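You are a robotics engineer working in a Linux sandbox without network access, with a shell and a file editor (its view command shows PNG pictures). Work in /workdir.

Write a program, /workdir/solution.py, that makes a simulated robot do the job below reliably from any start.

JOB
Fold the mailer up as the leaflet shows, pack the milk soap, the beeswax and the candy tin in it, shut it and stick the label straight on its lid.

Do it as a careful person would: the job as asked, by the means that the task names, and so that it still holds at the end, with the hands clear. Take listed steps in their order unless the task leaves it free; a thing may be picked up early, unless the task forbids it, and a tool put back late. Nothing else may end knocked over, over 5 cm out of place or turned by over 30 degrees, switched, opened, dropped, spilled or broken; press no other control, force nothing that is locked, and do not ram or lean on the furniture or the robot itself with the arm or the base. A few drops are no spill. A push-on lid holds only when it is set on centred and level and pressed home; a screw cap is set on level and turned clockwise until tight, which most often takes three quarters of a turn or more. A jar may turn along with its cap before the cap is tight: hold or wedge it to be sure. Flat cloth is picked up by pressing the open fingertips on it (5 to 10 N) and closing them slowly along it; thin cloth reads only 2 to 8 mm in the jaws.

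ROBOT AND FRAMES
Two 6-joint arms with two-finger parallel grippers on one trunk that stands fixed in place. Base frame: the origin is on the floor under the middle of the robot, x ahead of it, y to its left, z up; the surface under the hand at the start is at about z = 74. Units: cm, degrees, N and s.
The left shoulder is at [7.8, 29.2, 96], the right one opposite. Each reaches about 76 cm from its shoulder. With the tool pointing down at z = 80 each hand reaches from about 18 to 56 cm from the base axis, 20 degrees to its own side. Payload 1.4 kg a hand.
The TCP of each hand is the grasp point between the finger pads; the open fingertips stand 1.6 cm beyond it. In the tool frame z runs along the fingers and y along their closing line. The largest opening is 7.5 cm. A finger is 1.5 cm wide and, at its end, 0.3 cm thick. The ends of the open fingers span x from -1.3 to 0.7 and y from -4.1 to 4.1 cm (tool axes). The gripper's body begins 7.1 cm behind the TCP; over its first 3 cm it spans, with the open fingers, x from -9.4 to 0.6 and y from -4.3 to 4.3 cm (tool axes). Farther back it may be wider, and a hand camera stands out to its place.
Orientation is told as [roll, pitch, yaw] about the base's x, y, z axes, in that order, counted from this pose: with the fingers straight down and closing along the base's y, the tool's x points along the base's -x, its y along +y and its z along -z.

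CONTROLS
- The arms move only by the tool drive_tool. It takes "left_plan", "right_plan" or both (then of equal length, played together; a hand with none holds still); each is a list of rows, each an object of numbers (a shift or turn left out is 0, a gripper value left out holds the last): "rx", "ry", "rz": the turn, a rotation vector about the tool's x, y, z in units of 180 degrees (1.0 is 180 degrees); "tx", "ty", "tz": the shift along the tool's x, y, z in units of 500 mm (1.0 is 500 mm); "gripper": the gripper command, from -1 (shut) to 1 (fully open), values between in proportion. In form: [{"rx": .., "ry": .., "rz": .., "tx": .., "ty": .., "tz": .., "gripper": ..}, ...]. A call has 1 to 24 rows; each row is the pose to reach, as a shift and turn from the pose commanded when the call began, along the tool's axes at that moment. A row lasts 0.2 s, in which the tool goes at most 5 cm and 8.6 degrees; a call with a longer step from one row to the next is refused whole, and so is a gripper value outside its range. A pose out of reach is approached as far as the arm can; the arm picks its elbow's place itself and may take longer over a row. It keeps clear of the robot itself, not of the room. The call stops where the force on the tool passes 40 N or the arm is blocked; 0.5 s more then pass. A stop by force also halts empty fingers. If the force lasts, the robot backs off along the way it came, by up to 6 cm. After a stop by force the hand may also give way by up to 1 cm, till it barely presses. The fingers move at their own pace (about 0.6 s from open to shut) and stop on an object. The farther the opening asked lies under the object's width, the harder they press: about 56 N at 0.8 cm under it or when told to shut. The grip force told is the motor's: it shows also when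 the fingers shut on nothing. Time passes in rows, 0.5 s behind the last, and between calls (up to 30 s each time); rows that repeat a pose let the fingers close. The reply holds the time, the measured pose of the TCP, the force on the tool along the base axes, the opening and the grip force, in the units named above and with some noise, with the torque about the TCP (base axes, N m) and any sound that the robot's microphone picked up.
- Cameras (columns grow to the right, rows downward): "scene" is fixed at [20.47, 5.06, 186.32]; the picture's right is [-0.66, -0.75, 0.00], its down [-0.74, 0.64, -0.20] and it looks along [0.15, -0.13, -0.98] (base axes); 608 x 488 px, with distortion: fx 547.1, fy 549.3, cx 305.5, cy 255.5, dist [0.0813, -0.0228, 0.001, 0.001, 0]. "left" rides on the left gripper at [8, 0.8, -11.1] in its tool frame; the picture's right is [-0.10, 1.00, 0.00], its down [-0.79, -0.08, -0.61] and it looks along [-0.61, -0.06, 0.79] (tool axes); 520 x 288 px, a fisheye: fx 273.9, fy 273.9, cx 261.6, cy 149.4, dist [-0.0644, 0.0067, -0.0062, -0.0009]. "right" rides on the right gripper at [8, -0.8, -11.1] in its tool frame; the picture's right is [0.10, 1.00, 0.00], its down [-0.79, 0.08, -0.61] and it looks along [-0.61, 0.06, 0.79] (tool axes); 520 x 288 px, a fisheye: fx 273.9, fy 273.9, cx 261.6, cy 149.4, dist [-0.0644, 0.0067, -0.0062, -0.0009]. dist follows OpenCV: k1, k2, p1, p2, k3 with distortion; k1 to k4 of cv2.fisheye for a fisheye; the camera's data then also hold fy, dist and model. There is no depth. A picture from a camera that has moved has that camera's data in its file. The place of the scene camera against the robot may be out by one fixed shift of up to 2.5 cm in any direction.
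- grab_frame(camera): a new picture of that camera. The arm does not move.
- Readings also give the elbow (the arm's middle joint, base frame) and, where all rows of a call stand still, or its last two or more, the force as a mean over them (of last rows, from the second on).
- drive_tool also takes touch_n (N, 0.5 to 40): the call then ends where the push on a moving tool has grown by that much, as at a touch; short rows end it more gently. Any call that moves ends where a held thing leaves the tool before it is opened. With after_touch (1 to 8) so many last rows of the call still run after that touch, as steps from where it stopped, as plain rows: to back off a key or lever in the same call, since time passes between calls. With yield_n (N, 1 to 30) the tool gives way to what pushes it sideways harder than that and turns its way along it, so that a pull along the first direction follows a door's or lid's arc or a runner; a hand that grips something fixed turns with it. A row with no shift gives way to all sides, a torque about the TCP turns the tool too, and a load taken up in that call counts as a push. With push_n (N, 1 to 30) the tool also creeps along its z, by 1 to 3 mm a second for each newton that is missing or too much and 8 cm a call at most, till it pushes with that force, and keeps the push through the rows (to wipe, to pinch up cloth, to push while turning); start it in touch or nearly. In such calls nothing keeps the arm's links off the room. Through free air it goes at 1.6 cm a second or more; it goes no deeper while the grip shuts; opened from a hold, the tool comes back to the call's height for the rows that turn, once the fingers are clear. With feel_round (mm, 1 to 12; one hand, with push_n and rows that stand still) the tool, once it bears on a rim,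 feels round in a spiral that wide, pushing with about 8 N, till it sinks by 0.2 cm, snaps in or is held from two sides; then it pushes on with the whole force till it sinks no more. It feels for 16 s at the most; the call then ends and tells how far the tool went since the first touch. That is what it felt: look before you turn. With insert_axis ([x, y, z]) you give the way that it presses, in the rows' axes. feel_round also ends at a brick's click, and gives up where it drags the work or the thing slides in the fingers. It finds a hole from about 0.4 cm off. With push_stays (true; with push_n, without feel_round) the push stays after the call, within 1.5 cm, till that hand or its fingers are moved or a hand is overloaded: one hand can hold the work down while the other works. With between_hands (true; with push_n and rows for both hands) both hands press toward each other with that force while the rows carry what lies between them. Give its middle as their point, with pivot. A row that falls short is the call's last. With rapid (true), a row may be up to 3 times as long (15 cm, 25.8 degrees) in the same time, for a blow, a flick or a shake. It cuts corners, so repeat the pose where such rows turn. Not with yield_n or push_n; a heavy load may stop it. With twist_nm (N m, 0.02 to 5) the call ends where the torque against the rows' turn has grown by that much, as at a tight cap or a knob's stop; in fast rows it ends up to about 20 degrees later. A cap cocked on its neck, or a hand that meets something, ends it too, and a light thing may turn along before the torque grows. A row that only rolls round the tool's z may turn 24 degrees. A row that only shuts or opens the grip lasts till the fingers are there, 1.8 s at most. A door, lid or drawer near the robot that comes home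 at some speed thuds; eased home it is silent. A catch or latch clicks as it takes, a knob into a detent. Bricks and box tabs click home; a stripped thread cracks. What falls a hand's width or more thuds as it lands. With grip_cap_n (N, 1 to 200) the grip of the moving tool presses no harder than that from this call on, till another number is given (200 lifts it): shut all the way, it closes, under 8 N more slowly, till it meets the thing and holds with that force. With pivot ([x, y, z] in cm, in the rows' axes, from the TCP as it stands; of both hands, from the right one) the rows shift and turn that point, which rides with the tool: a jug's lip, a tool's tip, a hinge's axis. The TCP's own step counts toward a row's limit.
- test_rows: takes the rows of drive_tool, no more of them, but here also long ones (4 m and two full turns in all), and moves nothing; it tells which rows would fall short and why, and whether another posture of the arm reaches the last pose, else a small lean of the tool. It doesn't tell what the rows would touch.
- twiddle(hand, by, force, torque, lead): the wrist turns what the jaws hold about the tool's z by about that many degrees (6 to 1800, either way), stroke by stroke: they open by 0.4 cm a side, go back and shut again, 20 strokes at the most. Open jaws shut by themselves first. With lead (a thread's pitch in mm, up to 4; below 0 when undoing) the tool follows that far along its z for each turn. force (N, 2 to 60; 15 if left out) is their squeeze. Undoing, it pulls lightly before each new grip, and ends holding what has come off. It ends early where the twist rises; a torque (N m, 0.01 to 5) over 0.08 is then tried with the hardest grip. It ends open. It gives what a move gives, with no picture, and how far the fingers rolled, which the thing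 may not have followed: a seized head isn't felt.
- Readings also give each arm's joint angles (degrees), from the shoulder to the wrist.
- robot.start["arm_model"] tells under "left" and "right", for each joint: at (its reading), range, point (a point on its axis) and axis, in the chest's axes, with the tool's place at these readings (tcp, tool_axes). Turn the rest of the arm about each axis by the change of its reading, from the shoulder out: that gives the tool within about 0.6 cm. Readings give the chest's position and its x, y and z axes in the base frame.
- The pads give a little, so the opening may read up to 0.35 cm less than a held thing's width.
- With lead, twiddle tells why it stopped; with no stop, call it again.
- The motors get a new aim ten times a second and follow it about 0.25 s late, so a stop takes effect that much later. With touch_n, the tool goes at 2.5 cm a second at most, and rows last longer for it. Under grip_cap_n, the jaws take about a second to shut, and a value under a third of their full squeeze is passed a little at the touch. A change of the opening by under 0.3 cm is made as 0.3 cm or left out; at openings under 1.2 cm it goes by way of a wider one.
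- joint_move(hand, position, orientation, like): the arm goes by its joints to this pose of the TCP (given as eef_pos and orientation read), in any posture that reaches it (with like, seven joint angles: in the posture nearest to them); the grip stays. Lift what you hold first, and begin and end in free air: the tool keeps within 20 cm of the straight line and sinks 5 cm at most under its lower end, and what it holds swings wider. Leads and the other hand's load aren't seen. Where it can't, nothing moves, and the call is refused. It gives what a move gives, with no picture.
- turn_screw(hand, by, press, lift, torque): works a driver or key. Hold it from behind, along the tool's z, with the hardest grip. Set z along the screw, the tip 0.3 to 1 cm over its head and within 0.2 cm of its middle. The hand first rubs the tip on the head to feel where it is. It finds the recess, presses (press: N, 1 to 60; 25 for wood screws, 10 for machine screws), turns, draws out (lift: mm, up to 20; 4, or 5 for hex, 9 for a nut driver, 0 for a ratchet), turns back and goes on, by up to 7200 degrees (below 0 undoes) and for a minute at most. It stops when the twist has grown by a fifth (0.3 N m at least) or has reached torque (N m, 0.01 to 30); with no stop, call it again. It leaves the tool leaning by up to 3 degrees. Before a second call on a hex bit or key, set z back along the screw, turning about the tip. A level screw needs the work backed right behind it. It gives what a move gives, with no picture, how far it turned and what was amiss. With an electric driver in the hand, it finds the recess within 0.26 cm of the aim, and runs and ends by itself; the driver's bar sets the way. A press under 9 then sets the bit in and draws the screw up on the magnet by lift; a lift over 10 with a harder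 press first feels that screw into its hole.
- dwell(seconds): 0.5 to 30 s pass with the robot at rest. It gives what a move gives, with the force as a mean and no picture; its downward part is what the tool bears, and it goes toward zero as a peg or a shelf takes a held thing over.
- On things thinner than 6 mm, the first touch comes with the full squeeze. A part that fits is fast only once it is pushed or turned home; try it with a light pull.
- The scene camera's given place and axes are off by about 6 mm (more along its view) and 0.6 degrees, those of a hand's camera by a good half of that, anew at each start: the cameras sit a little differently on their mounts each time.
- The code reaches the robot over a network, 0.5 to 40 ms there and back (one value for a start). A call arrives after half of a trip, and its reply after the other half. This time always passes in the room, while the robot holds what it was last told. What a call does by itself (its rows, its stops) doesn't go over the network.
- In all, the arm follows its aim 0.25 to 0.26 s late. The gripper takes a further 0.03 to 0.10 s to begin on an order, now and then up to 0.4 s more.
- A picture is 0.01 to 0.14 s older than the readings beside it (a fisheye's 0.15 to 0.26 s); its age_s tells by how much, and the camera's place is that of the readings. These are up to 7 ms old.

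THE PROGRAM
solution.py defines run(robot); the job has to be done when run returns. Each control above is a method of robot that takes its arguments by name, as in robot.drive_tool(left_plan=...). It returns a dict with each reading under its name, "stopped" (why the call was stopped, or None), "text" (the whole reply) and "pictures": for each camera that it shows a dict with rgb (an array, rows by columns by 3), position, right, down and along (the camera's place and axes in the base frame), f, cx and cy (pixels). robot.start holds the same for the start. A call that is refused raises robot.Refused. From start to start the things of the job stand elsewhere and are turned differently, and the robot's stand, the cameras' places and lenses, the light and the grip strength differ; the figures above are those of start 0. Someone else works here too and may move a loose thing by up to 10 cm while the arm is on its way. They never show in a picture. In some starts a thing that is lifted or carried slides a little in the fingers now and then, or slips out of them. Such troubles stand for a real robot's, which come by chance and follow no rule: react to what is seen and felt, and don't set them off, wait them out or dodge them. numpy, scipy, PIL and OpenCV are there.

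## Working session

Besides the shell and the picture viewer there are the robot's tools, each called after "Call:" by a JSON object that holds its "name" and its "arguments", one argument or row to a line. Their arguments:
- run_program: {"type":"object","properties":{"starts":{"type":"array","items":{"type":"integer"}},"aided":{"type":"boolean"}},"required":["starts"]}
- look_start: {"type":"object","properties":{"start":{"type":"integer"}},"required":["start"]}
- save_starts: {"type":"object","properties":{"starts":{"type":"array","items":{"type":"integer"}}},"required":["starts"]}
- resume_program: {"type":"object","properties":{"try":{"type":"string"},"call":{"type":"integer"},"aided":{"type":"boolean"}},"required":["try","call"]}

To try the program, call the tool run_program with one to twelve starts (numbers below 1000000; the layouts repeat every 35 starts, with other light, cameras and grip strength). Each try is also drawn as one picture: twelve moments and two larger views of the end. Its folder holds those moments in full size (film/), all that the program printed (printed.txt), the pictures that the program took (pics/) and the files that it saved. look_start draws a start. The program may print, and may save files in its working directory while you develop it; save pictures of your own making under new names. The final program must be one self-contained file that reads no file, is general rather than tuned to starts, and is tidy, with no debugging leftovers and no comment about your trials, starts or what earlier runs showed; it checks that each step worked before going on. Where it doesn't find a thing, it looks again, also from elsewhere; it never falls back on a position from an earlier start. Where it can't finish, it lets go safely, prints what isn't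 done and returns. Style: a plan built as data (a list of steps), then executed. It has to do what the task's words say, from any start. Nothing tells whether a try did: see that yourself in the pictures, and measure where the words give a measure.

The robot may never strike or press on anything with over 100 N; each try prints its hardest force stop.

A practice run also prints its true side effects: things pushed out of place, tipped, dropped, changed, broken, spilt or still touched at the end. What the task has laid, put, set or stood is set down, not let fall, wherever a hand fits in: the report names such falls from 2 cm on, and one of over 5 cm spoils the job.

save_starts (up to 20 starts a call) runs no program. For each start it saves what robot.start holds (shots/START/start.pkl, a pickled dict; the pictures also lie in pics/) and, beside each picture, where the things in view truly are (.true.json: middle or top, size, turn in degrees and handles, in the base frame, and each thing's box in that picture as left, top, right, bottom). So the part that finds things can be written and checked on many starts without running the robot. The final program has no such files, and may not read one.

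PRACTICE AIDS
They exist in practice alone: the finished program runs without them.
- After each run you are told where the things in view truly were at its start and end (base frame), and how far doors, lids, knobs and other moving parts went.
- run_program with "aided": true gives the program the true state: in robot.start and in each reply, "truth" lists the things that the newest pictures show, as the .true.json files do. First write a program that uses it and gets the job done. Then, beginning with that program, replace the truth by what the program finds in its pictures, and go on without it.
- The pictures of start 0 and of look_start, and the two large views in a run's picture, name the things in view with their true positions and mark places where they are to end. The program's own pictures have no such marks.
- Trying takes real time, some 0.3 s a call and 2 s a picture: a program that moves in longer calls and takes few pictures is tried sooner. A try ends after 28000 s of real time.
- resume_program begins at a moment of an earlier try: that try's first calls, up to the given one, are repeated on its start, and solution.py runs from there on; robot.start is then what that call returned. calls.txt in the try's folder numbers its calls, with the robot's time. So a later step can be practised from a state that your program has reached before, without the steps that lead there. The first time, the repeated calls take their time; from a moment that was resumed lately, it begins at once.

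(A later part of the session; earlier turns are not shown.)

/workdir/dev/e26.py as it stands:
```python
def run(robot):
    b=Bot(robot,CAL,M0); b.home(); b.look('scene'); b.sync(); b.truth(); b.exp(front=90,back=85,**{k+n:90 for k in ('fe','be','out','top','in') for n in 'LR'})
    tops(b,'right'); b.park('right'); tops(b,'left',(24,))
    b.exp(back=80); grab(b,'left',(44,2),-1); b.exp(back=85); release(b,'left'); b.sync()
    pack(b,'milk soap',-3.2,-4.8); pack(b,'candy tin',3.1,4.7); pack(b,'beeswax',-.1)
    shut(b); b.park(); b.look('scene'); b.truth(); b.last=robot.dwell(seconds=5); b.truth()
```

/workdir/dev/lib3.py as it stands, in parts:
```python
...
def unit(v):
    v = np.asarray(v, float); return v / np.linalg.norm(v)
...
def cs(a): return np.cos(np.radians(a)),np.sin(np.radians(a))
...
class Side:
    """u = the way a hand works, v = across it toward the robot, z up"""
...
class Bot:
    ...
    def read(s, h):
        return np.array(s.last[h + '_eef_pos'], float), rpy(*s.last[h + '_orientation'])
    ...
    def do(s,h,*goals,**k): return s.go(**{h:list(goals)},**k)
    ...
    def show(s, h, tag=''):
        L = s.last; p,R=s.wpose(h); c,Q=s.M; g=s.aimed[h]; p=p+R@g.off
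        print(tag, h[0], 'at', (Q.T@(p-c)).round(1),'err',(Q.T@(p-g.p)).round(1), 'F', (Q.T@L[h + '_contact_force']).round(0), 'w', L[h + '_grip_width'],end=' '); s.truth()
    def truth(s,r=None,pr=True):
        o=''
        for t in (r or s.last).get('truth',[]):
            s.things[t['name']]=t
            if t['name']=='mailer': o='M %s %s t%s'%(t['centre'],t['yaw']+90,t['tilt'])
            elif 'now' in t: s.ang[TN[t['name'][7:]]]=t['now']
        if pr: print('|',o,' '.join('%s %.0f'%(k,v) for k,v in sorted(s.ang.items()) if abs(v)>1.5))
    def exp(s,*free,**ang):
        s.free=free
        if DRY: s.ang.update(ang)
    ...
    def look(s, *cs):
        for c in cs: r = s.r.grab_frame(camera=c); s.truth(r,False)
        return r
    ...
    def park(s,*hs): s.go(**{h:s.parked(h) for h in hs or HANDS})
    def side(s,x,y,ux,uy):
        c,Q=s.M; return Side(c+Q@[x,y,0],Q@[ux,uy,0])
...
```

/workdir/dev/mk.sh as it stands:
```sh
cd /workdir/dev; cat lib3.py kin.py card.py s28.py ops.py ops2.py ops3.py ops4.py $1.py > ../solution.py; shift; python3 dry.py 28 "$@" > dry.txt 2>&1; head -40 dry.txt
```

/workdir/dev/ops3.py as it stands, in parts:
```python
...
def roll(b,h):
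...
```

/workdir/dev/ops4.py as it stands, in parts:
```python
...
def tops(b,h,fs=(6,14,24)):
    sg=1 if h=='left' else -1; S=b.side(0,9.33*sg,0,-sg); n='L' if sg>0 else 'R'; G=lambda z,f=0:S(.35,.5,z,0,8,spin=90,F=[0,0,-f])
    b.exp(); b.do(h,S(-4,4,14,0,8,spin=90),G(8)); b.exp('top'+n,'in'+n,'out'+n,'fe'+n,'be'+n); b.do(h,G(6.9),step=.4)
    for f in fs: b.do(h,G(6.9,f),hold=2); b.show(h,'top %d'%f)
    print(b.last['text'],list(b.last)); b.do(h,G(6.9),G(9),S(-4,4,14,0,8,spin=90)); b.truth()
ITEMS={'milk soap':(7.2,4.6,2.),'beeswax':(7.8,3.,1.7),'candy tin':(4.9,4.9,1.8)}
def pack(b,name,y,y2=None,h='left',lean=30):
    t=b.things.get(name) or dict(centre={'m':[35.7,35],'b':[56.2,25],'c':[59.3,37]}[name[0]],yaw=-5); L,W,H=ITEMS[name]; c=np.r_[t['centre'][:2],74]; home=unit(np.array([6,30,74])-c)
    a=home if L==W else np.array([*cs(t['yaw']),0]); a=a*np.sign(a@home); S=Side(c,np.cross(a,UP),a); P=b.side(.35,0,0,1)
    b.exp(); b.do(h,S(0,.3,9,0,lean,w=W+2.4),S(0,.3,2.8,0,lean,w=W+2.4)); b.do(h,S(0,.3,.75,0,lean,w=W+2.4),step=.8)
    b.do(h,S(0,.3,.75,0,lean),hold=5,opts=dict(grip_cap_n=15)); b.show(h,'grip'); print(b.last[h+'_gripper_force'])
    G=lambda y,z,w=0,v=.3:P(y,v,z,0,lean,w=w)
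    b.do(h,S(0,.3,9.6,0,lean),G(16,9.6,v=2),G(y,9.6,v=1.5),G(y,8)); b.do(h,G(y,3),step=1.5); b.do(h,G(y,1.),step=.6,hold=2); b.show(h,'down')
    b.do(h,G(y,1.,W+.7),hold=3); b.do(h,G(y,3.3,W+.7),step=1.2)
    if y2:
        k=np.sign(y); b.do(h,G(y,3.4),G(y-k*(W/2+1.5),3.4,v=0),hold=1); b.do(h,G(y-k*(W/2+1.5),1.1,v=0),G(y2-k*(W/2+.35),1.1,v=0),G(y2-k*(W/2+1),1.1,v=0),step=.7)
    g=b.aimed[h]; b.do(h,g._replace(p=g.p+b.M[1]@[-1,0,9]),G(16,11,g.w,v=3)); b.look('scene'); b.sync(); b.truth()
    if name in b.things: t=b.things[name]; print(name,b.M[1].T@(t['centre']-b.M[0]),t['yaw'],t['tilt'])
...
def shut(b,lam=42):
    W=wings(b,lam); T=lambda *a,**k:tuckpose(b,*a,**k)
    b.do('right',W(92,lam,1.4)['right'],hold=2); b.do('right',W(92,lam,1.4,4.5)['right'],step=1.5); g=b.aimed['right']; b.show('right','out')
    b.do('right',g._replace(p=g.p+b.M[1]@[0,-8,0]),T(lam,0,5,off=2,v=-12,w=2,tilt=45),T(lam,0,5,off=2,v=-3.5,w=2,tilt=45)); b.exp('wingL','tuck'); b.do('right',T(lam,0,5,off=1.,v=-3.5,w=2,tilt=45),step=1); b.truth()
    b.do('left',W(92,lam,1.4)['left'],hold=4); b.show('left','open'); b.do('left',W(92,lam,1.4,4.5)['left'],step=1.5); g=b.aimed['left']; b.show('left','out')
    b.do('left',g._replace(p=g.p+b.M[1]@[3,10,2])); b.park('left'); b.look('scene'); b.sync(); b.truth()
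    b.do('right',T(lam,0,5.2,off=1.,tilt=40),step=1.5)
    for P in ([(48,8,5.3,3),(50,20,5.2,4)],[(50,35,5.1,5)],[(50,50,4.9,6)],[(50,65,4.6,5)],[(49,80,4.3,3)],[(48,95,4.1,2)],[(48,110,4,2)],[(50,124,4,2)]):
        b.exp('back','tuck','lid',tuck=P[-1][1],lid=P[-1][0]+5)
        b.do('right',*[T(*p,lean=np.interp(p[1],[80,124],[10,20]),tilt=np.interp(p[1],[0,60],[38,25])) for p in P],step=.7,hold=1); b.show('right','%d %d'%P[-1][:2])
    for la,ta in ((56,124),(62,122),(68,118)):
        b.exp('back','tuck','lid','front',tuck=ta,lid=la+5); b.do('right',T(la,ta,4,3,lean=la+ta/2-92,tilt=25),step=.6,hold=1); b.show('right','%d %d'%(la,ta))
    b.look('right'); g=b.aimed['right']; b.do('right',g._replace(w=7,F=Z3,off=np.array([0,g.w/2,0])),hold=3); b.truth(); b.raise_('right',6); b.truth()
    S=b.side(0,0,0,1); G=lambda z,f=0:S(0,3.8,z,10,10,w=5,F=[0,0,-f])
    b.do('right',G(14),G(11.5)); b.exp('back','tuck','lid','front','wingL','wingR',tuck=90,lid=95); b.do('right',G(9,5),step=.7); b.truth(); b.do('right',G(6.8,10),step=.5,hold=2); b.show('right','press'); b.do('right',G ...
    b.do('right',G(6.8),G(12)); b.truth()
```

```bash
cd /workdir; cat runs/039_start28/printed.txt | cut -c1-220 | head -60; cat runs/039_start28/calls.txt | tr '\n' ';'
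```

```text
| M [38.9, 2.8, 74.1] 1.0 t0 beL 90 feL 90 feR 90 inL 104 outL 90 topL 75 topR 76
  >> ['heard: click, click']
top 6 r at [-0.7 -9.   6.8] err [-0.2  0.  -0.1] F [-1. -1.  8.] w 0.0 | M [38.9, 2.8, 74.1] 1.0 t0 back 88 beL 90 beR 90 feL 90 feR 90 front 91 inL 104 inR 98 outL 90 outR 90 topL 75 topR 81
top 14 r at [-0.8 -8.9  6.7] err [-0.3  0.1 -0.2] F [-0.  1. 16.] w 0.0 | M [38.9, 2.8, 74.1] 1.0 t0 back 88 beL 90 beR 90 feL 90 feR 90 front 91 inL 104 inR 93 outL 90 outR 90 topL 75 topR 87
top 24 r at [-0.8 -9.   6.6] err [-0.3  0.  -0.3] F [-1. -0. 25.] w 0.0 | M [38.9, 2.8, 74.1] 1.0 t0 back 88 beL 90 beR 90 feL 90 feR 90 front 91 inL 104 inR 91 outL 90 outR 90 topL 75 topR 89
time: 326.7
left_eef_pos: [26.61, 41.47, 97.79]
left_orientation: [-0.5, 1.8, -0.4]
left_contact_force: [1.0, -1.3, -0.3]
left_mean force: [0.71, 0.35, 0.14]
left_torque: [-0.03, 0.0, 0.04]
left_grip_width: 3.05
left_gripper_force: 0.1
left_joint angles: [-24.4, 2.3, 0.0, 103.1, 76.5, 90.3, -24.8]
left_elbow: [8.8, 31.29, 122.4]
right_eef_pos: [38.49, -7.39, 82.17]
right_orientation: [-4.6, 3.1, 88.5]
right_contact_force: [-1.4, -0.2, 24.9]
right_mean force: [-0.45, -0.45, 25.53]
right_torque: [0.11, -0.11, 0.03]
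right_grip_width: 0.0
right_gripper_force: 44.6
right_joint angles: [41.7, 39.6, 0.0, 88.6, 50.5, 95.4, -47.0]
right_elbow: [20.12, -17.5, 116.3]
right joints allow a turn about the tool's z of: [170.0, -70.0]
chest position: [-0.03, -0.0, 96.0]
chest axes: [[1.0, 0.0, 0.0004], [0.0, 1.0, 0.0], [-0.0004, 0.0, 1.0]] ['stopped', 'text', 'time', 'left_eef_pos', 'left_orientation', 'left_contact_force', 'left_mean force', 'left_torque', 'left_grip_width', 'left_grip
| M [38.9, 2.8, 74.1] 1.0 t0 back 88 beL 90 beR 90 feL 90 feR 90 front 91 inL 104 inR 90 outL 90 outR 90 topL 75 topR 89
  >> ['heard: click, click']
top 24 l at [-0.8  8.7  6.4] err [-0.3 -0.2 -0.5] F [-0.  0. 24.] w 0.0 | M [38.9, 2.8, 74.2] 1.0 t0 back 89 beL 90 beR 90 feL 90 feR 90 front 91 inL 91 inR 90 outL 90 outR 90 topL 90 topR 89
time: 339.7
left_eef_pos: [37.67, 11.76, 82.04]
left_orientation: [5.6, 0.4, -89.4]
left_contact_force: [-0.5, 0.1, 24.3]
left_mean force: [-0.27, 0.14, 23.4]
left_torque: [-0.02, -0.08, -0.02]
left_grip_width: 0.0
left_gripper_force: 43.4
left_joint angles: [37.1, 30.6, 0.0, 103.6, 41.5, 93.8, -52.4]
left_elbow: [18.29, 20.7, 118.68]
right_eef_pos: [27.58, -41.61, 97.71]
right_orientation: [0.6, 5.2, -2.7]
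right_contact_force: [-1.3, 0.8, -1.3]
right_mean force: [-1.39, 0.83, -0.77]
right_torque: [0.0, 0.01, -0.01]
right_grip_width: 0.0
right_gripper_force: 44.5
right_joint angles: [-23.8, 7.5, 0.0, 98.4, 79.2, 91.3, -21.0]
right_elbow: [10.99, -32.2, 122.2]
left joints allow a turn about the tool's z of: [60.0, -180.0]
chest position: [-0.03, -0.01, 96.0]
chest axes: [[1.0, 0.0, 0.0003], [0.0, 1.0, 0.0001], [-0.0003, -0.0001, 1.0]]
heard: click, click ['stopped', 'text', 'time', 'left_eef_pos', 'left_orientation', 'left_contact_force', 'left_mean force', 'left_torque', 'left_grip_width', 'left_gripper_force', 'left_joint angles', 'left_elbow', 'rig
| M [38.9, 2.8, 74.1] 1.0 t0 back 89 beL 90 beR 90 feL 90 feR 90 front 91 inL 90 inR 90 outL 90 outR 90 topL 90 topR 89
pinch l at [-5.9  4.1  3.5] err [-0.2  0.1 -0.3] F [0. 0. 2.] w 0.22 | M [38.6, 2.9, 74.2] 2.0 t0 back 89 beL 90 beR 90 feL 90 feR 90 front 90 inL 90 inR 90 outL 90 outR 90 topL 90 topR 89
held l at [-5.5  4.4  3.5] err [-0.2  0.5 -0.3] F [ 0.  0. 20.] w 0.25 | M [43.7, 2.2, 74.2] 1.0 t0 back 90 beL 90 beR 90 feL 90 feR 90 front 90 inL 90 inR 90 outL 90 outR 90 topL 90 topR 89
grip l at [-8.  33.   0.6] err [-0.3  0.  -0.2] F [-1. -1.  1.] w 4.59 | M [43.7, 2.2, 74.1] 1.0 t0 back 90 beL 90 beR 90 feL 90 feR 90 front 90 inL 90 inR 90 outL 90 outR 90 topL 90 topR 89
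13.7
  >> ['stopped in row 5 (left hand): the held thing left the tool; the commanded pose is now the measured one']
down l at [ 0.  -3.2  1.3] err [-0.   0.   0.3] F [-1.  0.  0.] w 0.0 | M [49.4, -10.5, 74.1] 18.0 t0 back 90 beL 90 beR 90 feL 90 feR 90 front 90 inL 91 inR 90 outL 90 outR 90 topL 89 topR 89
1 1.4 s drive_tool;2 1.4 s grab_frame;3 4.3 s drive_tool;4 6.6 s drive_tool;5 12.0 s drive_tool;6 13.5 s drive_tool;7 14.4 s drive_tool;8 16.0 s joint_move;9 17.3 s joint_move;10 17.3 s grab_frame;11 21.4 s drive_tool;12 23.6 s drive_tool;13 25.7 s drive_tool;14 26.8 s drive_tool;15 30.8 s drive_tool;16 33.1 s drive_tool;17 34.2 s drive_tool;18 36.1 s drive_tool;19 37.5 s drive_tool;20 39.8 s drive_tool;21 42.9 s drive_tool;22 45.0 s drive_tool;23 46.5 s drive_tool;24 48.9 s drive_tool;25 52.9 s drive_tool;26 54.6 s drive_tool;27 57.0 s drive_tool;28 57.9 s drive_tool;29 59.0 s drive_tool;30 62.9 s drive_tool;31 65.2 s drive_tool;32 66.3 s drive_tool;33 71.8 s drive_tool;34 72.9 s drive_tool;35 77.0 s drive_tool;36 81.8 s drive_tool;37 83.3 s drive_tool;38 89.8 s dwell;39 92.7 s drive_tool;40 94.2 s drive_tool;41 97.8 s drive_tool;42 98.5 s drive_tool;43 102.5 s drive_tool;44 103.6 s drive_tool;45 105.9 s drive_tool;46 106.8 s drive_tool;47 111.6 s drive_tool;48 113.1 s drive_tool;49 119.6 s dwell;50 121.9 s drive_tool;51 122.8 s drive_tool;52 125.2 s drive_tool;53 127.7 s drive_tool;54 129.8 s drive_tool;55 131.6 s drive_tool;56 133.8 s drive_tool;57 135.8 s drive_tool;58 137.7 s drive_tool;59 143.0 s drive_tool;60 143.9 s drive_tool;61 145.5 s drive_tool;62 146.4 s drive_tool;63 149.9 s drive_tool;64 149.9 s grab_frame;65 150.6 s joint_move;66 151.4 s joint_move;67 151.4 s grab_frame;68 155.7 s drive_tool;69 157.6 s drive_tool;70 159.3 s drive_tool;71 163.1 s drive_tool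;72 168.4 s drive_tool;73 169.7 s drive_tool;74 171.9 s drive_tool;75 174.4 s drive_tool;76 179.7 s drive_tool;77 181.4 s drive_tool;78 182.6 s drive_tool;79 184.7 s drive_tool;80 187.2 s drive_tool;81 188.8 s drive_tool;82 190.9 s drive_tool;83 192.0 s drive_tool;84 195.9 s drive_tool;85 198.2 s drive_tool;86 199.5 s drive_tool;87 204.0 s drive_tool;88 206.9 s drive_tool;89 208.9 s drive_tool;90 213.4 s drive_tool;91 214.9 s drive_tool;92 216.2 s drive_tool;93 217.6 s drive_tool;94 218.9 s drive_tool;95 220.2 s drive_tool;96 221.5 s drive_tool;97 222.8 s drive_tool;98 224.2 s drive_tool;99 224.2 s grab_frame;100 225.7 s drive_tool;101 227.4 s drive_tool;102 228.9 s drive_tool;103 230.8 s drive_tool;104 232.4 s drive_tool;105 235.9 s drive_tool;106 235.9 s grab_frame;107 240.2 s drive_tool;108 242.2 s drive_tool;109 244.5 s drive_tool;110 246.4 s drive_tool;111 249.8 s drive_tool;112 255.2 s drive_tool;113 256.5 s drive_tool;114 258.7 s drive_tool;115 261.4 s drive_tool;116 266.8 s drive_tool;117 268.5 s drive_tool;118 269.6 s drive_tool;119 271.3 s drive_tool;120 272.4 s drive_tool;121 276.4 s drive_tool;122 278.7 s drive_tool;123 279.8 s drive_tool;124 284.4 s drive_tool;125 287.1 s drive_tool;126 289.0 s drive_tool;127 293.5 s drive_tool;128 295.1 s drive_tool;129 296.4 s drive_tool;130 297.7 s drive_tool;131 299.0 s drive_tool;132 300.3 s drive_tool;133 301.7 s drive_tool;134 303.0 s drive_tool;135 304.3 s drive_tool;136 304.3 s grab_frame;137 306.0 s drive_tool;138 307.7 s drive_tool;139 309.2 s drive_tool;140 310.8 s drive_tool;141 312.3 s drive_tool;142 315.8 s drive_tool;143 315.8 s grab_frame;144 316.6 s joint_move;145 317.3 s joint_move;146 317.3 s grab_frame;147 321.5 s drive_tool;148 322.6 s drive_tool;149 323.9 s drive_tool;150 325.2 s drive_tool;151 326.7 s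 drive_tool;152 329.1 s drive_tool;153 332.6 s drive_tool;154 336.5 s drive_tool;155 337.6 s drive_tool;156 339.7 s drive_tool;157 342.1 s drive_tool;158 344.4 s drive_tool;159 346.1 s drive_tool;160 348.4 s drive_tool;161 350.3 s drive_tool;162 351.9 s drive_tool;163 353.8 s drive_tool;164 355.3 s drive_tool;165 359.1 s drive_tool;166 360.2 s drive_tool;167 363.9 s drive_tool;168 365.5 s drive_tool;169 370.5 s drive_tool;170 372.2 s drive_tool;171 374.5 s drive_tool;172 375.6 s drive_tool;173 379.8 s drive_tool;174 382.1 s drive_tool;175 384.2 s drive_tool;176 384.2 s grab_frame;177 386.5 s drive_tool;178 387.6 s drive_tool;179 391.6 s drive_tool;
```

View /workdir/runs/039_start28/film.png

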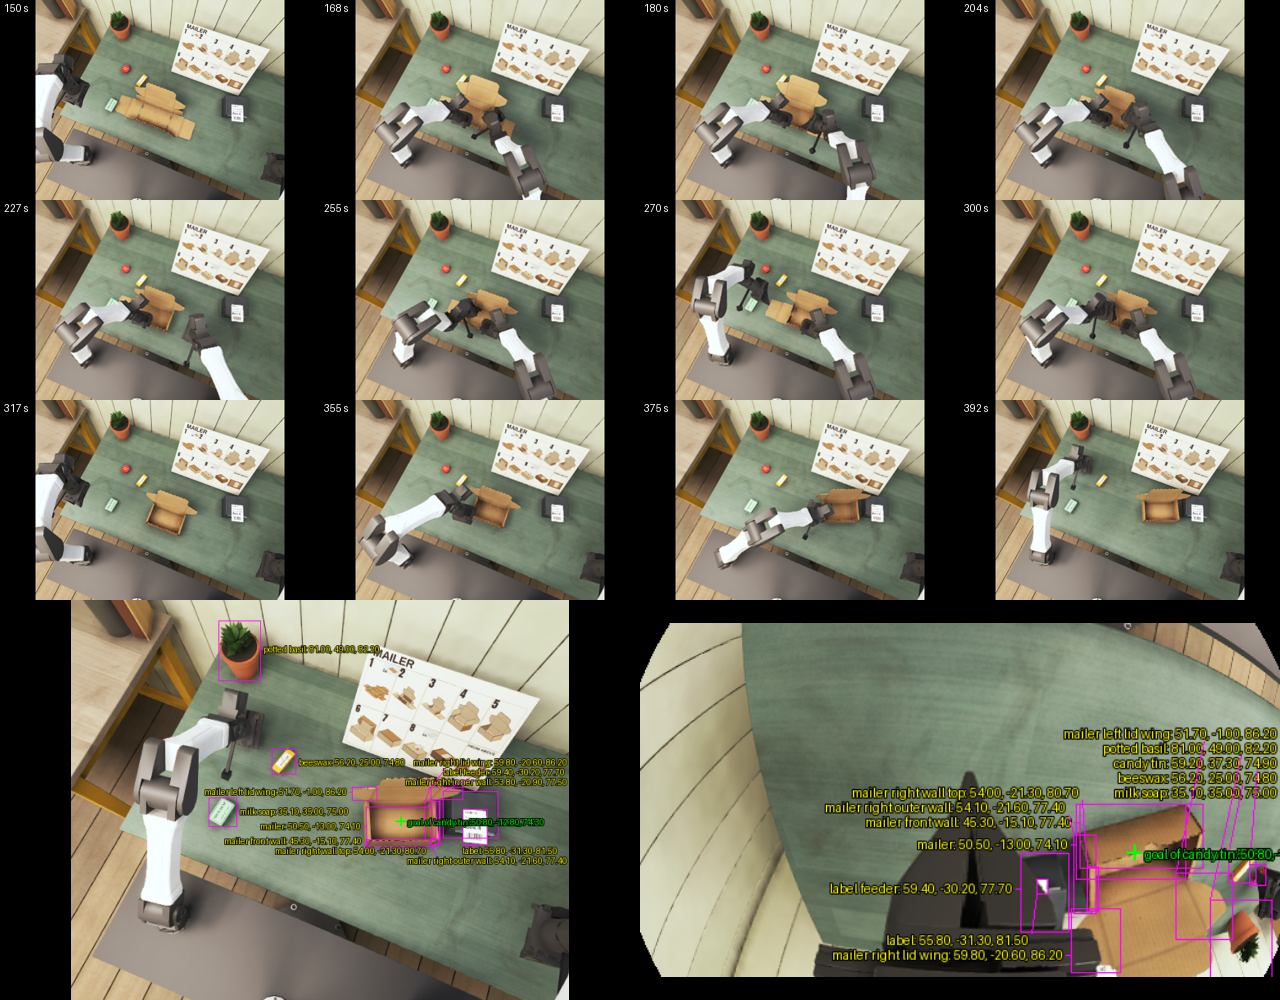

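```bash
cd /workdir/dev
python3 - <<'E'
s=open('ops4.py').read()
a=s.index("def pack("); z=s.index("    b.do(h,G(y,1.,W+.7),hold=3)")
s=s[:a]+'''def pack(b,name,y,y2=None,h='left',lean=30,cap=15):
    P=b.side(.35,0,0,1)
    def st(tag):
        t=b.things.get(name); print(tag,t and (t['centre'],t['yaw'],t['tilt']),b.last[h+'_grip_width'],b.last[h+'_gripper_force'])
    for n in range(3):
        t=b.things.get(name) or dict(centre={'m':[35.7,35],'b':[56.2,25],'c':[59.3,37]}[name[0]],yaw=-5); L,W,H=ITEMS[name]; c=np.r_[t['centre'][:2],74]; home=unit(np.array([6,30,74])-c)
        a=home if L==W else np.array([*cs(t['yaw']),0]); a=a*np.sign(a@home); S=Side(c,np.cross(a,UP),a); b.fails=0
        b.exp(); b.do(h,S(0,0,9,0,lean,w=W+2.4),S(0,0,2.8,0,lean,w=W+2.4)); b.do(h,S(0,0,.8,0,lean,w=W+2.4),step=.8)
        b.do(h,S(0,0,.8,0,lean),hold=5,opts=dict(grip_cap_n=cap+10*n)); b.look(h); b.show(h,'grip'); st('grip')
        b.do(h,S(0,0,2.5,0,lean),step=.8); b.truth(pr=False); st('lift')
        if not b.fails: b.do(h,S(0,0,9.6,0,lean),step=2.5); b.look(h); st('high')
        G=lambda y,z,w=0,v=0:P(y,v,z,0,lean,w=w)
        if not b.fails: b.do(h,G(16,9.6,v=2),G(y,9.6,v=1.5),G(y,8),step=3); b.truth(pr=False); st('over')
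        if not b.fails: break
        b.park(h); b.look('scene')
    else: raise SystemExit
    b.do(h,G(y,3),step=1.5); b.do(h,G(y,1.05),step=.6,hold=2); b.show(h,'down'); st('down')
'''+s[z:]
s=s.replace("print(b.last['text'],list(b.last)); ","").replace("; print(b.last['text'])","")
open('ops4.py','w').write(s)
E
sed -i "s/tops(b,'right'); /tops(b,'right',(22,)); /" e26.py
MD=38.9,2.8,1 sh mk.sh e26
```

```text
58 shut:355/wings:347/both:344 gap 0.5; j5-j5
59 shut:355/wings:347/both:344 gap 0.8; j5-j5
61 shut:356 r.back>tuck 0.3
dry ok, unreachable rows 0 time 162.4 calls 88
```

Call:
{"name": "resume_program", "arguments": {
  "try": "038_start28",
  "call": 143,
  "aided": true
}}

```text
start 28: the program ran to its end; ended at 500 s after 104 calls; force stops 0; side effects: none; picture: runs/040_start28/film.png
truly, at the start (base frame, cm): mailer middle [38.9, -1.3, 74.1], turned -99.0 degrees; milk soap middle [42.3, 24.6, 75.0], turned -20.0 degrees; mailer inside top [39.3, -1.3, 74.3], turned -99.0 degrees; beeswax middle [56.7, 21.8, 74.8], turned -180.0 degrees; candy tin middle [59.3, 37.0, 74.9], turned -98.0 degrees; label middle [55.8, -31.3, 81.5], turned -74.0 degrees; mailer right inner wall middle [35.9, -20.8, 74.1], turned to 0.0 degrees (shut 90.0, open 0.0); mailer right wall top middle [36.5, -17.3, 74.1], turned to 0.0 degrees (shut 90.0, open 0.0); mailer right outer wall middle [37.0, -13.7, 74.1], turned to -0.0 degrees (shut 90.0, open 0.0); label feeder middle [59.4, -30.2, 77.7], turned -74.0 degrees; mailer right front ear middle [28.5, -11.3, 74.1], turned to -0.0 degrees (shut 90.0, open 0.0); mailer right back ear middle [45.8, -14.0, 74.1], turned to 0.0 degrees (shut 90.0, open 0.0)
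truly, at the end (base frame, cm): mailer middle [41.3, 2.3, 74.1], turned -98.0 degrees; milk soap middle [41.6, -2.3, 75.3], turned -5.0 degrees; beeswax middle [41.8, 2.4, 75.1], turned 172.0 degrees; candy tin middle [43.0, 7.0, 75.2], turned -115.0 degrees; label middle [55.8, -31.3, 81.5], turned -74.0 degrees; mailer left wall top middle [42.5, 11.2, 80.7], turned to 88.3 degrees (shut 90.0, open 0.0); mailer left lid wing middle [42.0, 10.5, 80.3], turned to 88.6 degrees (shut 90.0, open 0.0); label feeder middle [59.4, -30.2, 77.7], turned -74.0 degrees; mailer left outer wall middle [42.6, 11.6, 77.4], turned to 89.6 degrees (shut 90.0, open 0.0); mailer left inner wall middle [42.5, 10.8, 77.5], turned to 91.1 degrees (shut 90.0, open 0.0); mailer right wall top middle [40.0, -6.6, 80.7], turned to 88.5 degrees (shut 90.0, open 0.0); mailer tuck flap middle [33.8, 3.4, 85.5], turned to -0.6 degrees (shut 90.0, open 0.0); mailer right lid wing middle [39.6, -5.8, 80.3], turned to 88.6 degrees (shut 90.0, open 0.0); mailer right outer wall middle [39.9, -7.0, 77.4], turned to 89.6 degrees (shut 90.0, open 0.0); mailer right inner wall middle [40.0, -6.3, 77.5], turned to 90.8 degrees (shut 90.0, open 0.0); mailer right back ear middle [43.0, -7.1, 77.2], turned to 89.5 degrees (shut 90.0, open 0.0)
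truly, parts that move: mailer right inner wall turns from 90 (shut) to 0 (open) degrees: 0 at the start, 0 to 103.7 on the way, 90.8 at the end; mailer right wall top turns from 90 (shut) to 0 (open) degrees: 0 at the start, 0 to 89 on the way, 88.5 at the end; mailer right outer wall turns from 90 (shut) to 0 (open) degrees: -0 at the start, -0 to 90.4 on the way, 89.6 at the end; mailer right front ear turns from 90 (shut) to 0 (open) degrees: -0 at the start, -0 to -0 on the way, -0 at the end; mailer right back ear turns from 90 (shut) to 0 (open) degrees: 0 at the start, 0 to 90 on the way, 89.5 at the end; mailer left lid wing turns from 90 (shut) to 0 (open) degrees: -1.5 at the start, -1.5 to 95.8 on the way, 88.6 at the end; mailer left wall top turns from 90 (shut) to 0 (open) degrees: 74.8 at the start, 74.8 to 89.2 on the way, 88.3 at the end; mailer left outer wall turns from 90 (shut) to 0 (open) degrees: 89.8 at the start, 89.6 to 90.4 on the way, 89.6 at the end
91 beL 90 beR 90 front 90 inL 91 inR 91 lid 64 outL 90 outR 90 topL 88 topR 88 tuck 2 wingL 88 wingR 88
48 95 r at [-2.9  0.1 11.4] err [1.7 0.1 0.6] F [3. 1. 0.] w 5.07 | M [44.3, 2.6, 74.1] -8.0 t0 back 91 beL 90 beR 90 front 90 inL 91 inR 91 lid 62 outL 90 outR 90 topL 88 topR 88 wingL 88 wingR 88
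48 110 r at [-1.9  0.2 11.3] err [1.7 0.2 1. ] F [ 0.  1. -0.] w 4.76 | M [44.3, 2.6, 74.1] -8.0 t0 back 91 beL 90 beR 90 front 90 inL 91 inR 91 lid 60 outL 90 outR 90 topL 88 topR 88 wingL 88 wingR 88
50 124 r at [-0.9  0.4 11.1] err [1.9 0.4 1.5] F [1. 1. 1.] w 4.06 | M [44.3, 2.6, 74.1] -8.0 t0 back 91 beL 90 beR 90 front 90 inL 91 inR 91 lid 57 outL 90 outR 90 topL 88 topR 88 wingL 88 wingR 88
56 124 r at [-0.4  0.5 11. ] err [2.7 0.5 2.2] F [3. 1. 0.] w 4.06 | M [44.3, 2.6, 74.1] -8.0 t0 back 91 beL 90 beR 90 front 90 inL 91 inR 91 lid 56 outL 90 outR 90 topL 88 topR 88 wingL 88 wingR 88
62 122 r at [-0.2  0.7 10.8] err [3.1 0.7 3. ] F [1. 1. 2.] w 4.06 | M [44.3, 2.6, 74.1] -8.0 t0 back 91 beL 90 beR 90 front 90 inL 91 inR 91 lid 55 outL 90 outR 90 topL 88 topR 88 wingL 88 wingR 88
68 118 r at [-0.5  0.7 10.4] err [3.2 0.7 3.6] F [2. 0. 0.] w 4.34 | M [44.3, 2.6, 74.1] -8.0 t0 back 91 beL 90 beR 90 front 90 inL 91 inR 91 lid 60 outL 90 outR 90 topL 88 topR 88 wingL 88 wingR 88
| M [42.8, 2.8, 74.1] -9.0 t0 back 91 beL 90 beR 90 front 90 inL 91 inR 91 lid 74 outL 90 outR 90 topL 88 topR 88 wingL 89 wingR 89
| M [41.3, 2.3, 74.1] -8.0 t0 back 91 beL 90 beR 90 front 90 inL 91 inR 91 lid 55 outL 90 outR 90 topL 88 topR 88 wingL 88 wingR 88
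| M [41.3, 2.3, 74.1] -8.0 t0 back 91 beL 90 beR 90 front 90 inL 91 inR 91 lid 79 outL 90 outR 90 topL 88 topR 88 wingL 89 wingR 89
press r at [-4.2 -0.2  7.3] err [-0.4 -0.2  0.5] F [ 1.  0. 16.] w 5.01 | M [41.3, 2.3, 74.1] -8.0 t0 back 91 beL 90 beR 90 front 90 inL 91 inR 91 lid 88 outL 90 outR 90 topL 88 topR 88 wingL 89 wingR 89
press r at [-4.4 -0.4  7.1] err [-0.6 -0.4  0.3] F [ 0.  2. 25.] w 5.01 | M [41.3, 2.3, 74.1] -8.0 t0 back 91 beL 90 beR 90 front 90 inL 91 inR 91 lid 88 outL 90 outR 90 topL 88 topR 88 wingL 89 wingR 89
| M [41.3, 2.3, 74.1] -8.0 t0 back 91 beL 90 beR 90 front 90 inL 91 inR 91 lid 69 outL 90 outR 90 topL 88 topR 88 wingL 89 wingR 89
| M [41.3, 2.3, 74.1] -8.0 t0 back 91 beL 90 beR 90 front 90 inL 91 inR 91 lid 69 outL 90 outR 90 topL 88 topR 88 wingL 89 wingR 89
| M [41.3, 2.3, 74.1] -8.0 t0 back 91 beL 90 beR 90 front 90 inL 91 inR 91 lid 69 outL 90 outR 90 topL 88 topR 88 wingL 89 wingR 89
```

```bash
cd /workdir; cat runs/040_start28/printed.txt | sed -E 's/ (beL|beR|feL|feR|inL|inR|outL|outR|topL|topR) [0-9-]+//g' | cut -c1-200 | head -80; tail -n +200 runs/040_start28/calls.txt | tr '\n' ';'; ls runs/040_start28/pics | grep png
```

```text
| M [38.9, 2.8, 74.1] 1.0 t0
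  >> ['heard: click, click']
top 22 r at [-0.8 -9.   6.6] err [-0.3 -0.  -0.3] F [-1. -1. 24.] w 0.0 | M [38.9, 2.8, 74.1] 1.0 t0 back 87 front 91
| M [38.9, 2.8, 74.1] 1.0 t0 back 88 front 91
  >> ['heard: click, click']
top 24 l at [-0.9  9.   6.4] err [-0.4  0.  -0.5] F [ 0. -1. 25.] w 0.0 | M [38.9, 2.8, 74.1] 1.0 t0 back 89 front 91
| M [39.0, 2.8, 74.1] 1.0 t0 back 89 front 91
pinch l at [-6.2  4.2  3.5] err [-0.5  0.2 -0.3] F [-1.  1.  3.] w 0.22 | M [38.3, 2.9, 74.2] 2.0 t0 back 89 front 90
held l at [-5.6  4.5  3.3] err [-0.4  0.5 -0.5] F [ 1.  0. 18.] w 0.22 | M [43.7, 2.1, 74.2] 1.0 t0 back 89 front 90
grip l at [-8.2 33.1  0.5] err [-0.3  0.2 -0.3] F [ 0. -0.  0.] w 4.59 | M [43.6, 2.1, 74.1] 0.0 t0 back 89 front 90
grip ([35.7, 35.0, 75.0], -5.0, 0) 4.59 15.1
lift ([35.7, 35.0, 76.7], -5.0, 0) 4.59 14.7
high ([35.4, 34.7, 83.7], -5.0, 0) 4.59 15.1
over ([44.2, -1.0, 82.0], -1.0, 0) 4.59 14.9
down l at [ 0.1 -3.1  0.9] err [-0.2  0.1 -0.1] F [ 1. -0.  1.] w 4.59 | M [43.6, 2.1, 74.1] 0.0 t0 back 89 front 90
down ([44.3, -0.9, 75.3], -1.0, 0) 4.59 14.5
| M [43.7, 2.0, 74.1] 1.0 t0 back 89 front 90
milk soap [ 0.73 -4.11  1.3 ] 2.0 0
grip l at [15.9 34.8  0.7] err [-0.3  0.1 -0.1] F [-1. -1.  1.] w 4.79 | M [43.7, 2.0, 74.1] 1.0 t0 back 89 front 90
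grip ([59.2, 37.4, 74.9], -99.0, 0) 4.79 9.9
lift ([58.9, 37.3, 75.9], -99.0, 1) 4.79 10.0
high ([59.2, 37.3, 83.2], -99.0, 1) 4.79 9.6
over ([44.3, 5.2, 81.8], -105.0, 1) 4.79 9.6
down l at [0.2 3.2 1.1] err [-0.2  0.1  0. ] F [ 0. -1.  0.] w 4.79 | M [43.7, 2.0, 74.1] 1.0 t0 back 89 front 90
down ([44.3, 5.3, 75.2], -105.0, 0) 4.79 10.5
| M [43.7, 2.0, 74.1] 1.0 t0 back 89 front 90
candy tin [0.98 4.48 1.2 ] -106.0 0
grip l at [12.8 23.   0.6] err [-0.1  0.2 -0.2] F [ 0. -1.  1.] w 2.94 | M [43.7, 2.0, 74.1] 1.0 t0 back 89 front 90
grip ([56.3, 25.3, 74.9], 166.0, 0) 2.94 14.9
lift ([56.1, 25.3, 76.1], 166.0, 1) 2.94 14.6
high ([56.0, 25.3, 83.2], 166.0, 1) 2.94 14.0
over ([43.8, 2.1, 82.0], -179.0, 1) 2.94 14.8
down l at [0.2 0.1 1. ] err [-0.2  0.2 -0. ] F [-1.  0.  2.] w 2.94 | M [43.7, 2.0, 74.1] 1.0 t0 back 89 front 90
down ([44.2, 2.2, 75.2], -179.0, 0) 2.94 14.9
| M [43.7, 2.0, 74.1] 1.0 t0 back 89 front 90
beeswax [0.5  0.19 1.1 ] -179.0 0
wing l at [ 6.9 11.9 13. ] err [ 0.1 -0.2  0.1] F [-2.  2.  1.] w 0.22 | M [43.8, 2.0, 74.3] 0.0 t2 back 89 front 90 lid -3
 r at [  6.7 -12.   12.8] err [-0.1  0.1 -0.1] F [-3. -1.  0.] w 0.2 | M [43.8, 2.0, 74.3] 0.0 t2 back 89 front 90 lid -3
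45 -2 l at [ 3.8 10.8 13.1] err [ 0.2 -0.1  0.1] F [ 2. -0.  0.] w 0.22 | M [44.4, 1.9, 74.2] 2.0 t0 back 89 front 90 lid -3 wingL 44 wingR 45
 r at [  3.7 -10.9  12.7] err [ 0.   0.  -0.3] F [ 2.  0. -1.] w 0.2 | M [44.4, 1.9, 74.2] 2.0 t0 back 89 front 90 lid -3 wingL 44 wingR 45
97 16 l at [ 0.9  7.6 11.9] err [ 0.2 -0.2  0.3] F [-0. -1.  1.] w 0.22 | M [44.3, 1.9, 74.2] 0.0 t0 back 89 front 90 lid 13 wingL 96 wingR 94
 r at [ 0.4 -7.9 11.4] err [-0.3 -0.2 -0.2] F [ 1. -1.  4.] w 0.2 | M [44.3, 1.9, 74.2] 0.0 t0 back 89 front 90 lid 13 wingL 96 wingR 94
96 30 l at [-0.2  7.7 10.4] err [ 0.1 -0.1  0.3] F [-1. -0. -0.] w 0.22 | M [44.5, 2.1, 74.2] 0.0 t0 back 89 front 90 lid 27 wingL 95 wingR 94
 r at [-0.5 -7.8 10. ] err [-0.2 -0.  -0.1] F [ 1. -0.  2.] w 0.22 | M [44.5, 2.1, 74.2] 0.0 t0 back 89 front 90 lid 27 wingL 95 wingR 94
92 42 l at [-1.   8.2  8.9] err [-0.1  0.1  0.2] F [ 1. -0.  1.] w 0.22 | M [44.4, 2.2, 74.2] 0.0 t0 back 89 front 90 lid 27 wingL 91 wingR 90
 r at [-1.  -8.1  8.6] err [-0.1 -0.  -0. ] F [ 2. -0.  3.] w 0.22 | M [44.4, 2.2, 74.2] 0.0 t0 back 89 front 90 lid 27 wingL 91 wingR 90
out r at [-5.  -7.8  9.7] err [0.2 0.1 0. ] F [ 2.  1. -2.] w 1.4 | M [44.5, 2.1, 74.2] 1.0 t0 back 89 front 90 lid 39 wingL 90 wingR 88
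| M [44.4, 2.2, 74.1] 1.0 t0 back 91 front 90 lid 40 wingL 90 wingR 88
open l at [-1.   8.3  8.8] err [-0.1  0.2  0.2] F [0. 0. 1.] w 1.4 | M [44.4, 2.1, 74.1] 1.0 t0 back 91 front 90 lid 38 wingL 88 wingR 88
out l at [-5.2  8.4 10.1] err [0.1 0.4 0.4] F [ 1. -1. -2.] w 1.4 | M [44.4, 2.1, 74.1] 1.0 t0 back 91 front 90 lid 38 wingL 88 wingR 88
| M [44.4, 2.1, 74.1] 1.0 t0 back 91 front 90 lid 38 wingL 88 wingR 88
50 20 r at [-7.1 -0.3 15. ] err [-0.1 -0.3 -0.6] F [ 0. -0.  3.] w 5.96 | M [43.3, 2.5, 74.1] -3.0 t0 back 91 front 90 lid 53 tuck 3 wingL 88 wingR 88
50 35 r at [-7.2 -0.5 13.3] err [ 0.1 -0.5 -0.9] F [-2. -2.  2.] w 5.96 | M [43.3, 2.5, 74.1] -3.0 t0 back 91 front 90 lid 60 tuck 3 wingL 88 wingR 88
50 50 r at [-6.1 -0.7 12. ] err [ 0.9 -0.7 -0.9] F [-1. -1.  1.] w 5.96 | M [43.3, 2.5, 74.1] -3.0 t0 back 91 front 90 lid 64 tuck 2 wingL 88 wingR 88
50 65 r at [-4.8 -0.4 11.6] err [ 1.6 -0.4 -0.2] F [-1. -1.  2.] w 5.66 | M [43.9, 2.5, 74.1] -6.0 t0 back 91 front 90 lid 64 tuck 2 wingL 88 wingR 88
49 80 r at [-4.4 -0.2 11.6] err [ 1.1 -0.2  0.4] F [-2. -1.  2.] w 5.68 | M [44.3, 2.6, 74.1] -8.0 t0 back 91 front 90 lid 64 tuck 2 wingL 88 wingR 88
48 95 r at [-2.9  0.1 11.4] err [1.7 0.1 0.6] F [3. 1. 0.] w 5.07 | M [44.3, 2.6, 74.1] -8.0 t0 back 91 front 90 lid 62 wingL 88 wingR 88
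48 110 r at [-1.9  0.2 11.3] err [1.7 0.2 1. ] F [ 0.  1. -0.] w 4.76 | M [44.3, 2.6, 74.1] -8.0 t0 back 91 front 90 lid 60 wingL 88 wingR 88
50 124 r at [-0.9  0.4 11.1] err [1.9 0.4 1.5] F [1. 1. 1.] w 4.06 | M [44.3, 2.6, 74.1] -8.0 t0 back 91 front 90 lid 57 wingL 88 wingR 88
56 124 r at [-0.4  0.5 11. ] err [2.7 0.5 2.2] F [3. 1. 0.] w 4.06 | M [44.3, 2.6, 74.1] -8.0 t0 back 91 front 90 lid 56 wingL 88 wingR 88
62 122 r at [-0.2  0.7 10.8] err [3.1 0.7 3. ] F [1. 1. 2.] w 4.06 | M [44.3, 2.6, 74.1] -8.0 t0 back 91 front 90 lid 55 wingL 88 wingR 88
68 118 r at [-0.5  0.7 10.4] err [3.2 0.7 3.6] F [2. 0. 0.] w 4.34 | M [44.3, 2.6, 74.1] -8.0 t0 back 91 front 90 lid 60 wingL 88 wingR 88
| M [42.8, 2.8, 74.1] -9.0 t0 back 91 front 90 lid 74 wingL 89 wingR 89
| M [41.3, 2.3, 74.1] -8.0 t0 back 91 front 90 lid 55 wingL 88 wingR 88
| M [41.3, 2.3, 74.1] -8.0 t0 back 91 front 90 lid 79 wingL 89 wingR 89
press r at [-4.2 -0.2  7.3] err [-0.4 -0.2  0.5] F [ 1.  0. 16.] w 5.01 | M [41.3, 2.3, 74.1] -8.0 t0 back 91 front 90 lid 88 wingL 89 wingR 89
press r at [-4.4 -0.4  7.1] err [-0.6 -0.4  0.3] F [ 0.  2. 25.] w 5.01 | M [41.3, 2.3, 74.1] -8.0 t0 back 91 front 90 lid 88 wingL 89 wingR 89
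| M [41.3, 2.3, 74.1] -8.0 t0 back 91 front 90 lid 69 wingL 89 wingR 89
| M [41.3, 2.3, 74.1] -8.0 t0 back 91 front 90 lid 69 wingL 89 wingR 89
| M [41.3, 2.3, 74.1] -8.0 t0 back 91 front 90 lid 69 wingL 89 wingR 89
200 418.7 s drive_tool;201 418.7 s grab_frame;202 421.9 s drive_tool;203 423.2 s drive_tool;204 424.9 s drive_tool;205 426.6 s drive_tool;206 427.5 s drive_tool;207 429.6 s drive_tool;208 429.6 s grab_frame;209 433.6 s drive_tool;210 435.1 s drive_tool;211 437.1 s drive_tool;212 440.0 s drive_tool;213 443.6 s drive_tool;214 445.1 s drive_tool;215 446.7 s drive_tool;216 448.0 s drive_tool;217 449.3 s drive_tool;218 453.8 s drive_tool;219 454.8 s drive_tool;220 456.5 s drive_tool;221 457.8 s drive_tool;222 458.9 s drive_tool;223 461.8 s drive_tool;224 461.8 s grab_frame;225 463.0 s drive_tool;226 465.3 s drive_tool;227 466.4 s drive_tool;228 467.5 s drive_tool;229 468.6 s drive_tool;230 469.8 s drive_tool;231 471.4 s drive_tool;232 472.5 s drive_tool;233 473.6 s drive_tool;234 474.7 s drive_tool;235 475.9 s drive_tool;236 477.0 s drive_tool;237 477.0 s grab_frame;238 478.5 s drive_tool;239 479.4 s drive_tool;240 483.3 s drive_tool;241 484.6 s drive_tool;242 486.6 s drive_tool;243 489.7 s drive_tool;244 491.6 s drive_tool;245 494.5 s drive_tool;246 494.5 s grab_frame;247 500.1 s dwell;182_scene.png
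185_scene.png
207_left.png
210_left.png
220_scene.png
224_left.png
227_left.png
237_scene.png
241_left.png
244_left.png
251_scene.png
268_scene.png
281_right.png
291_scene.png
```

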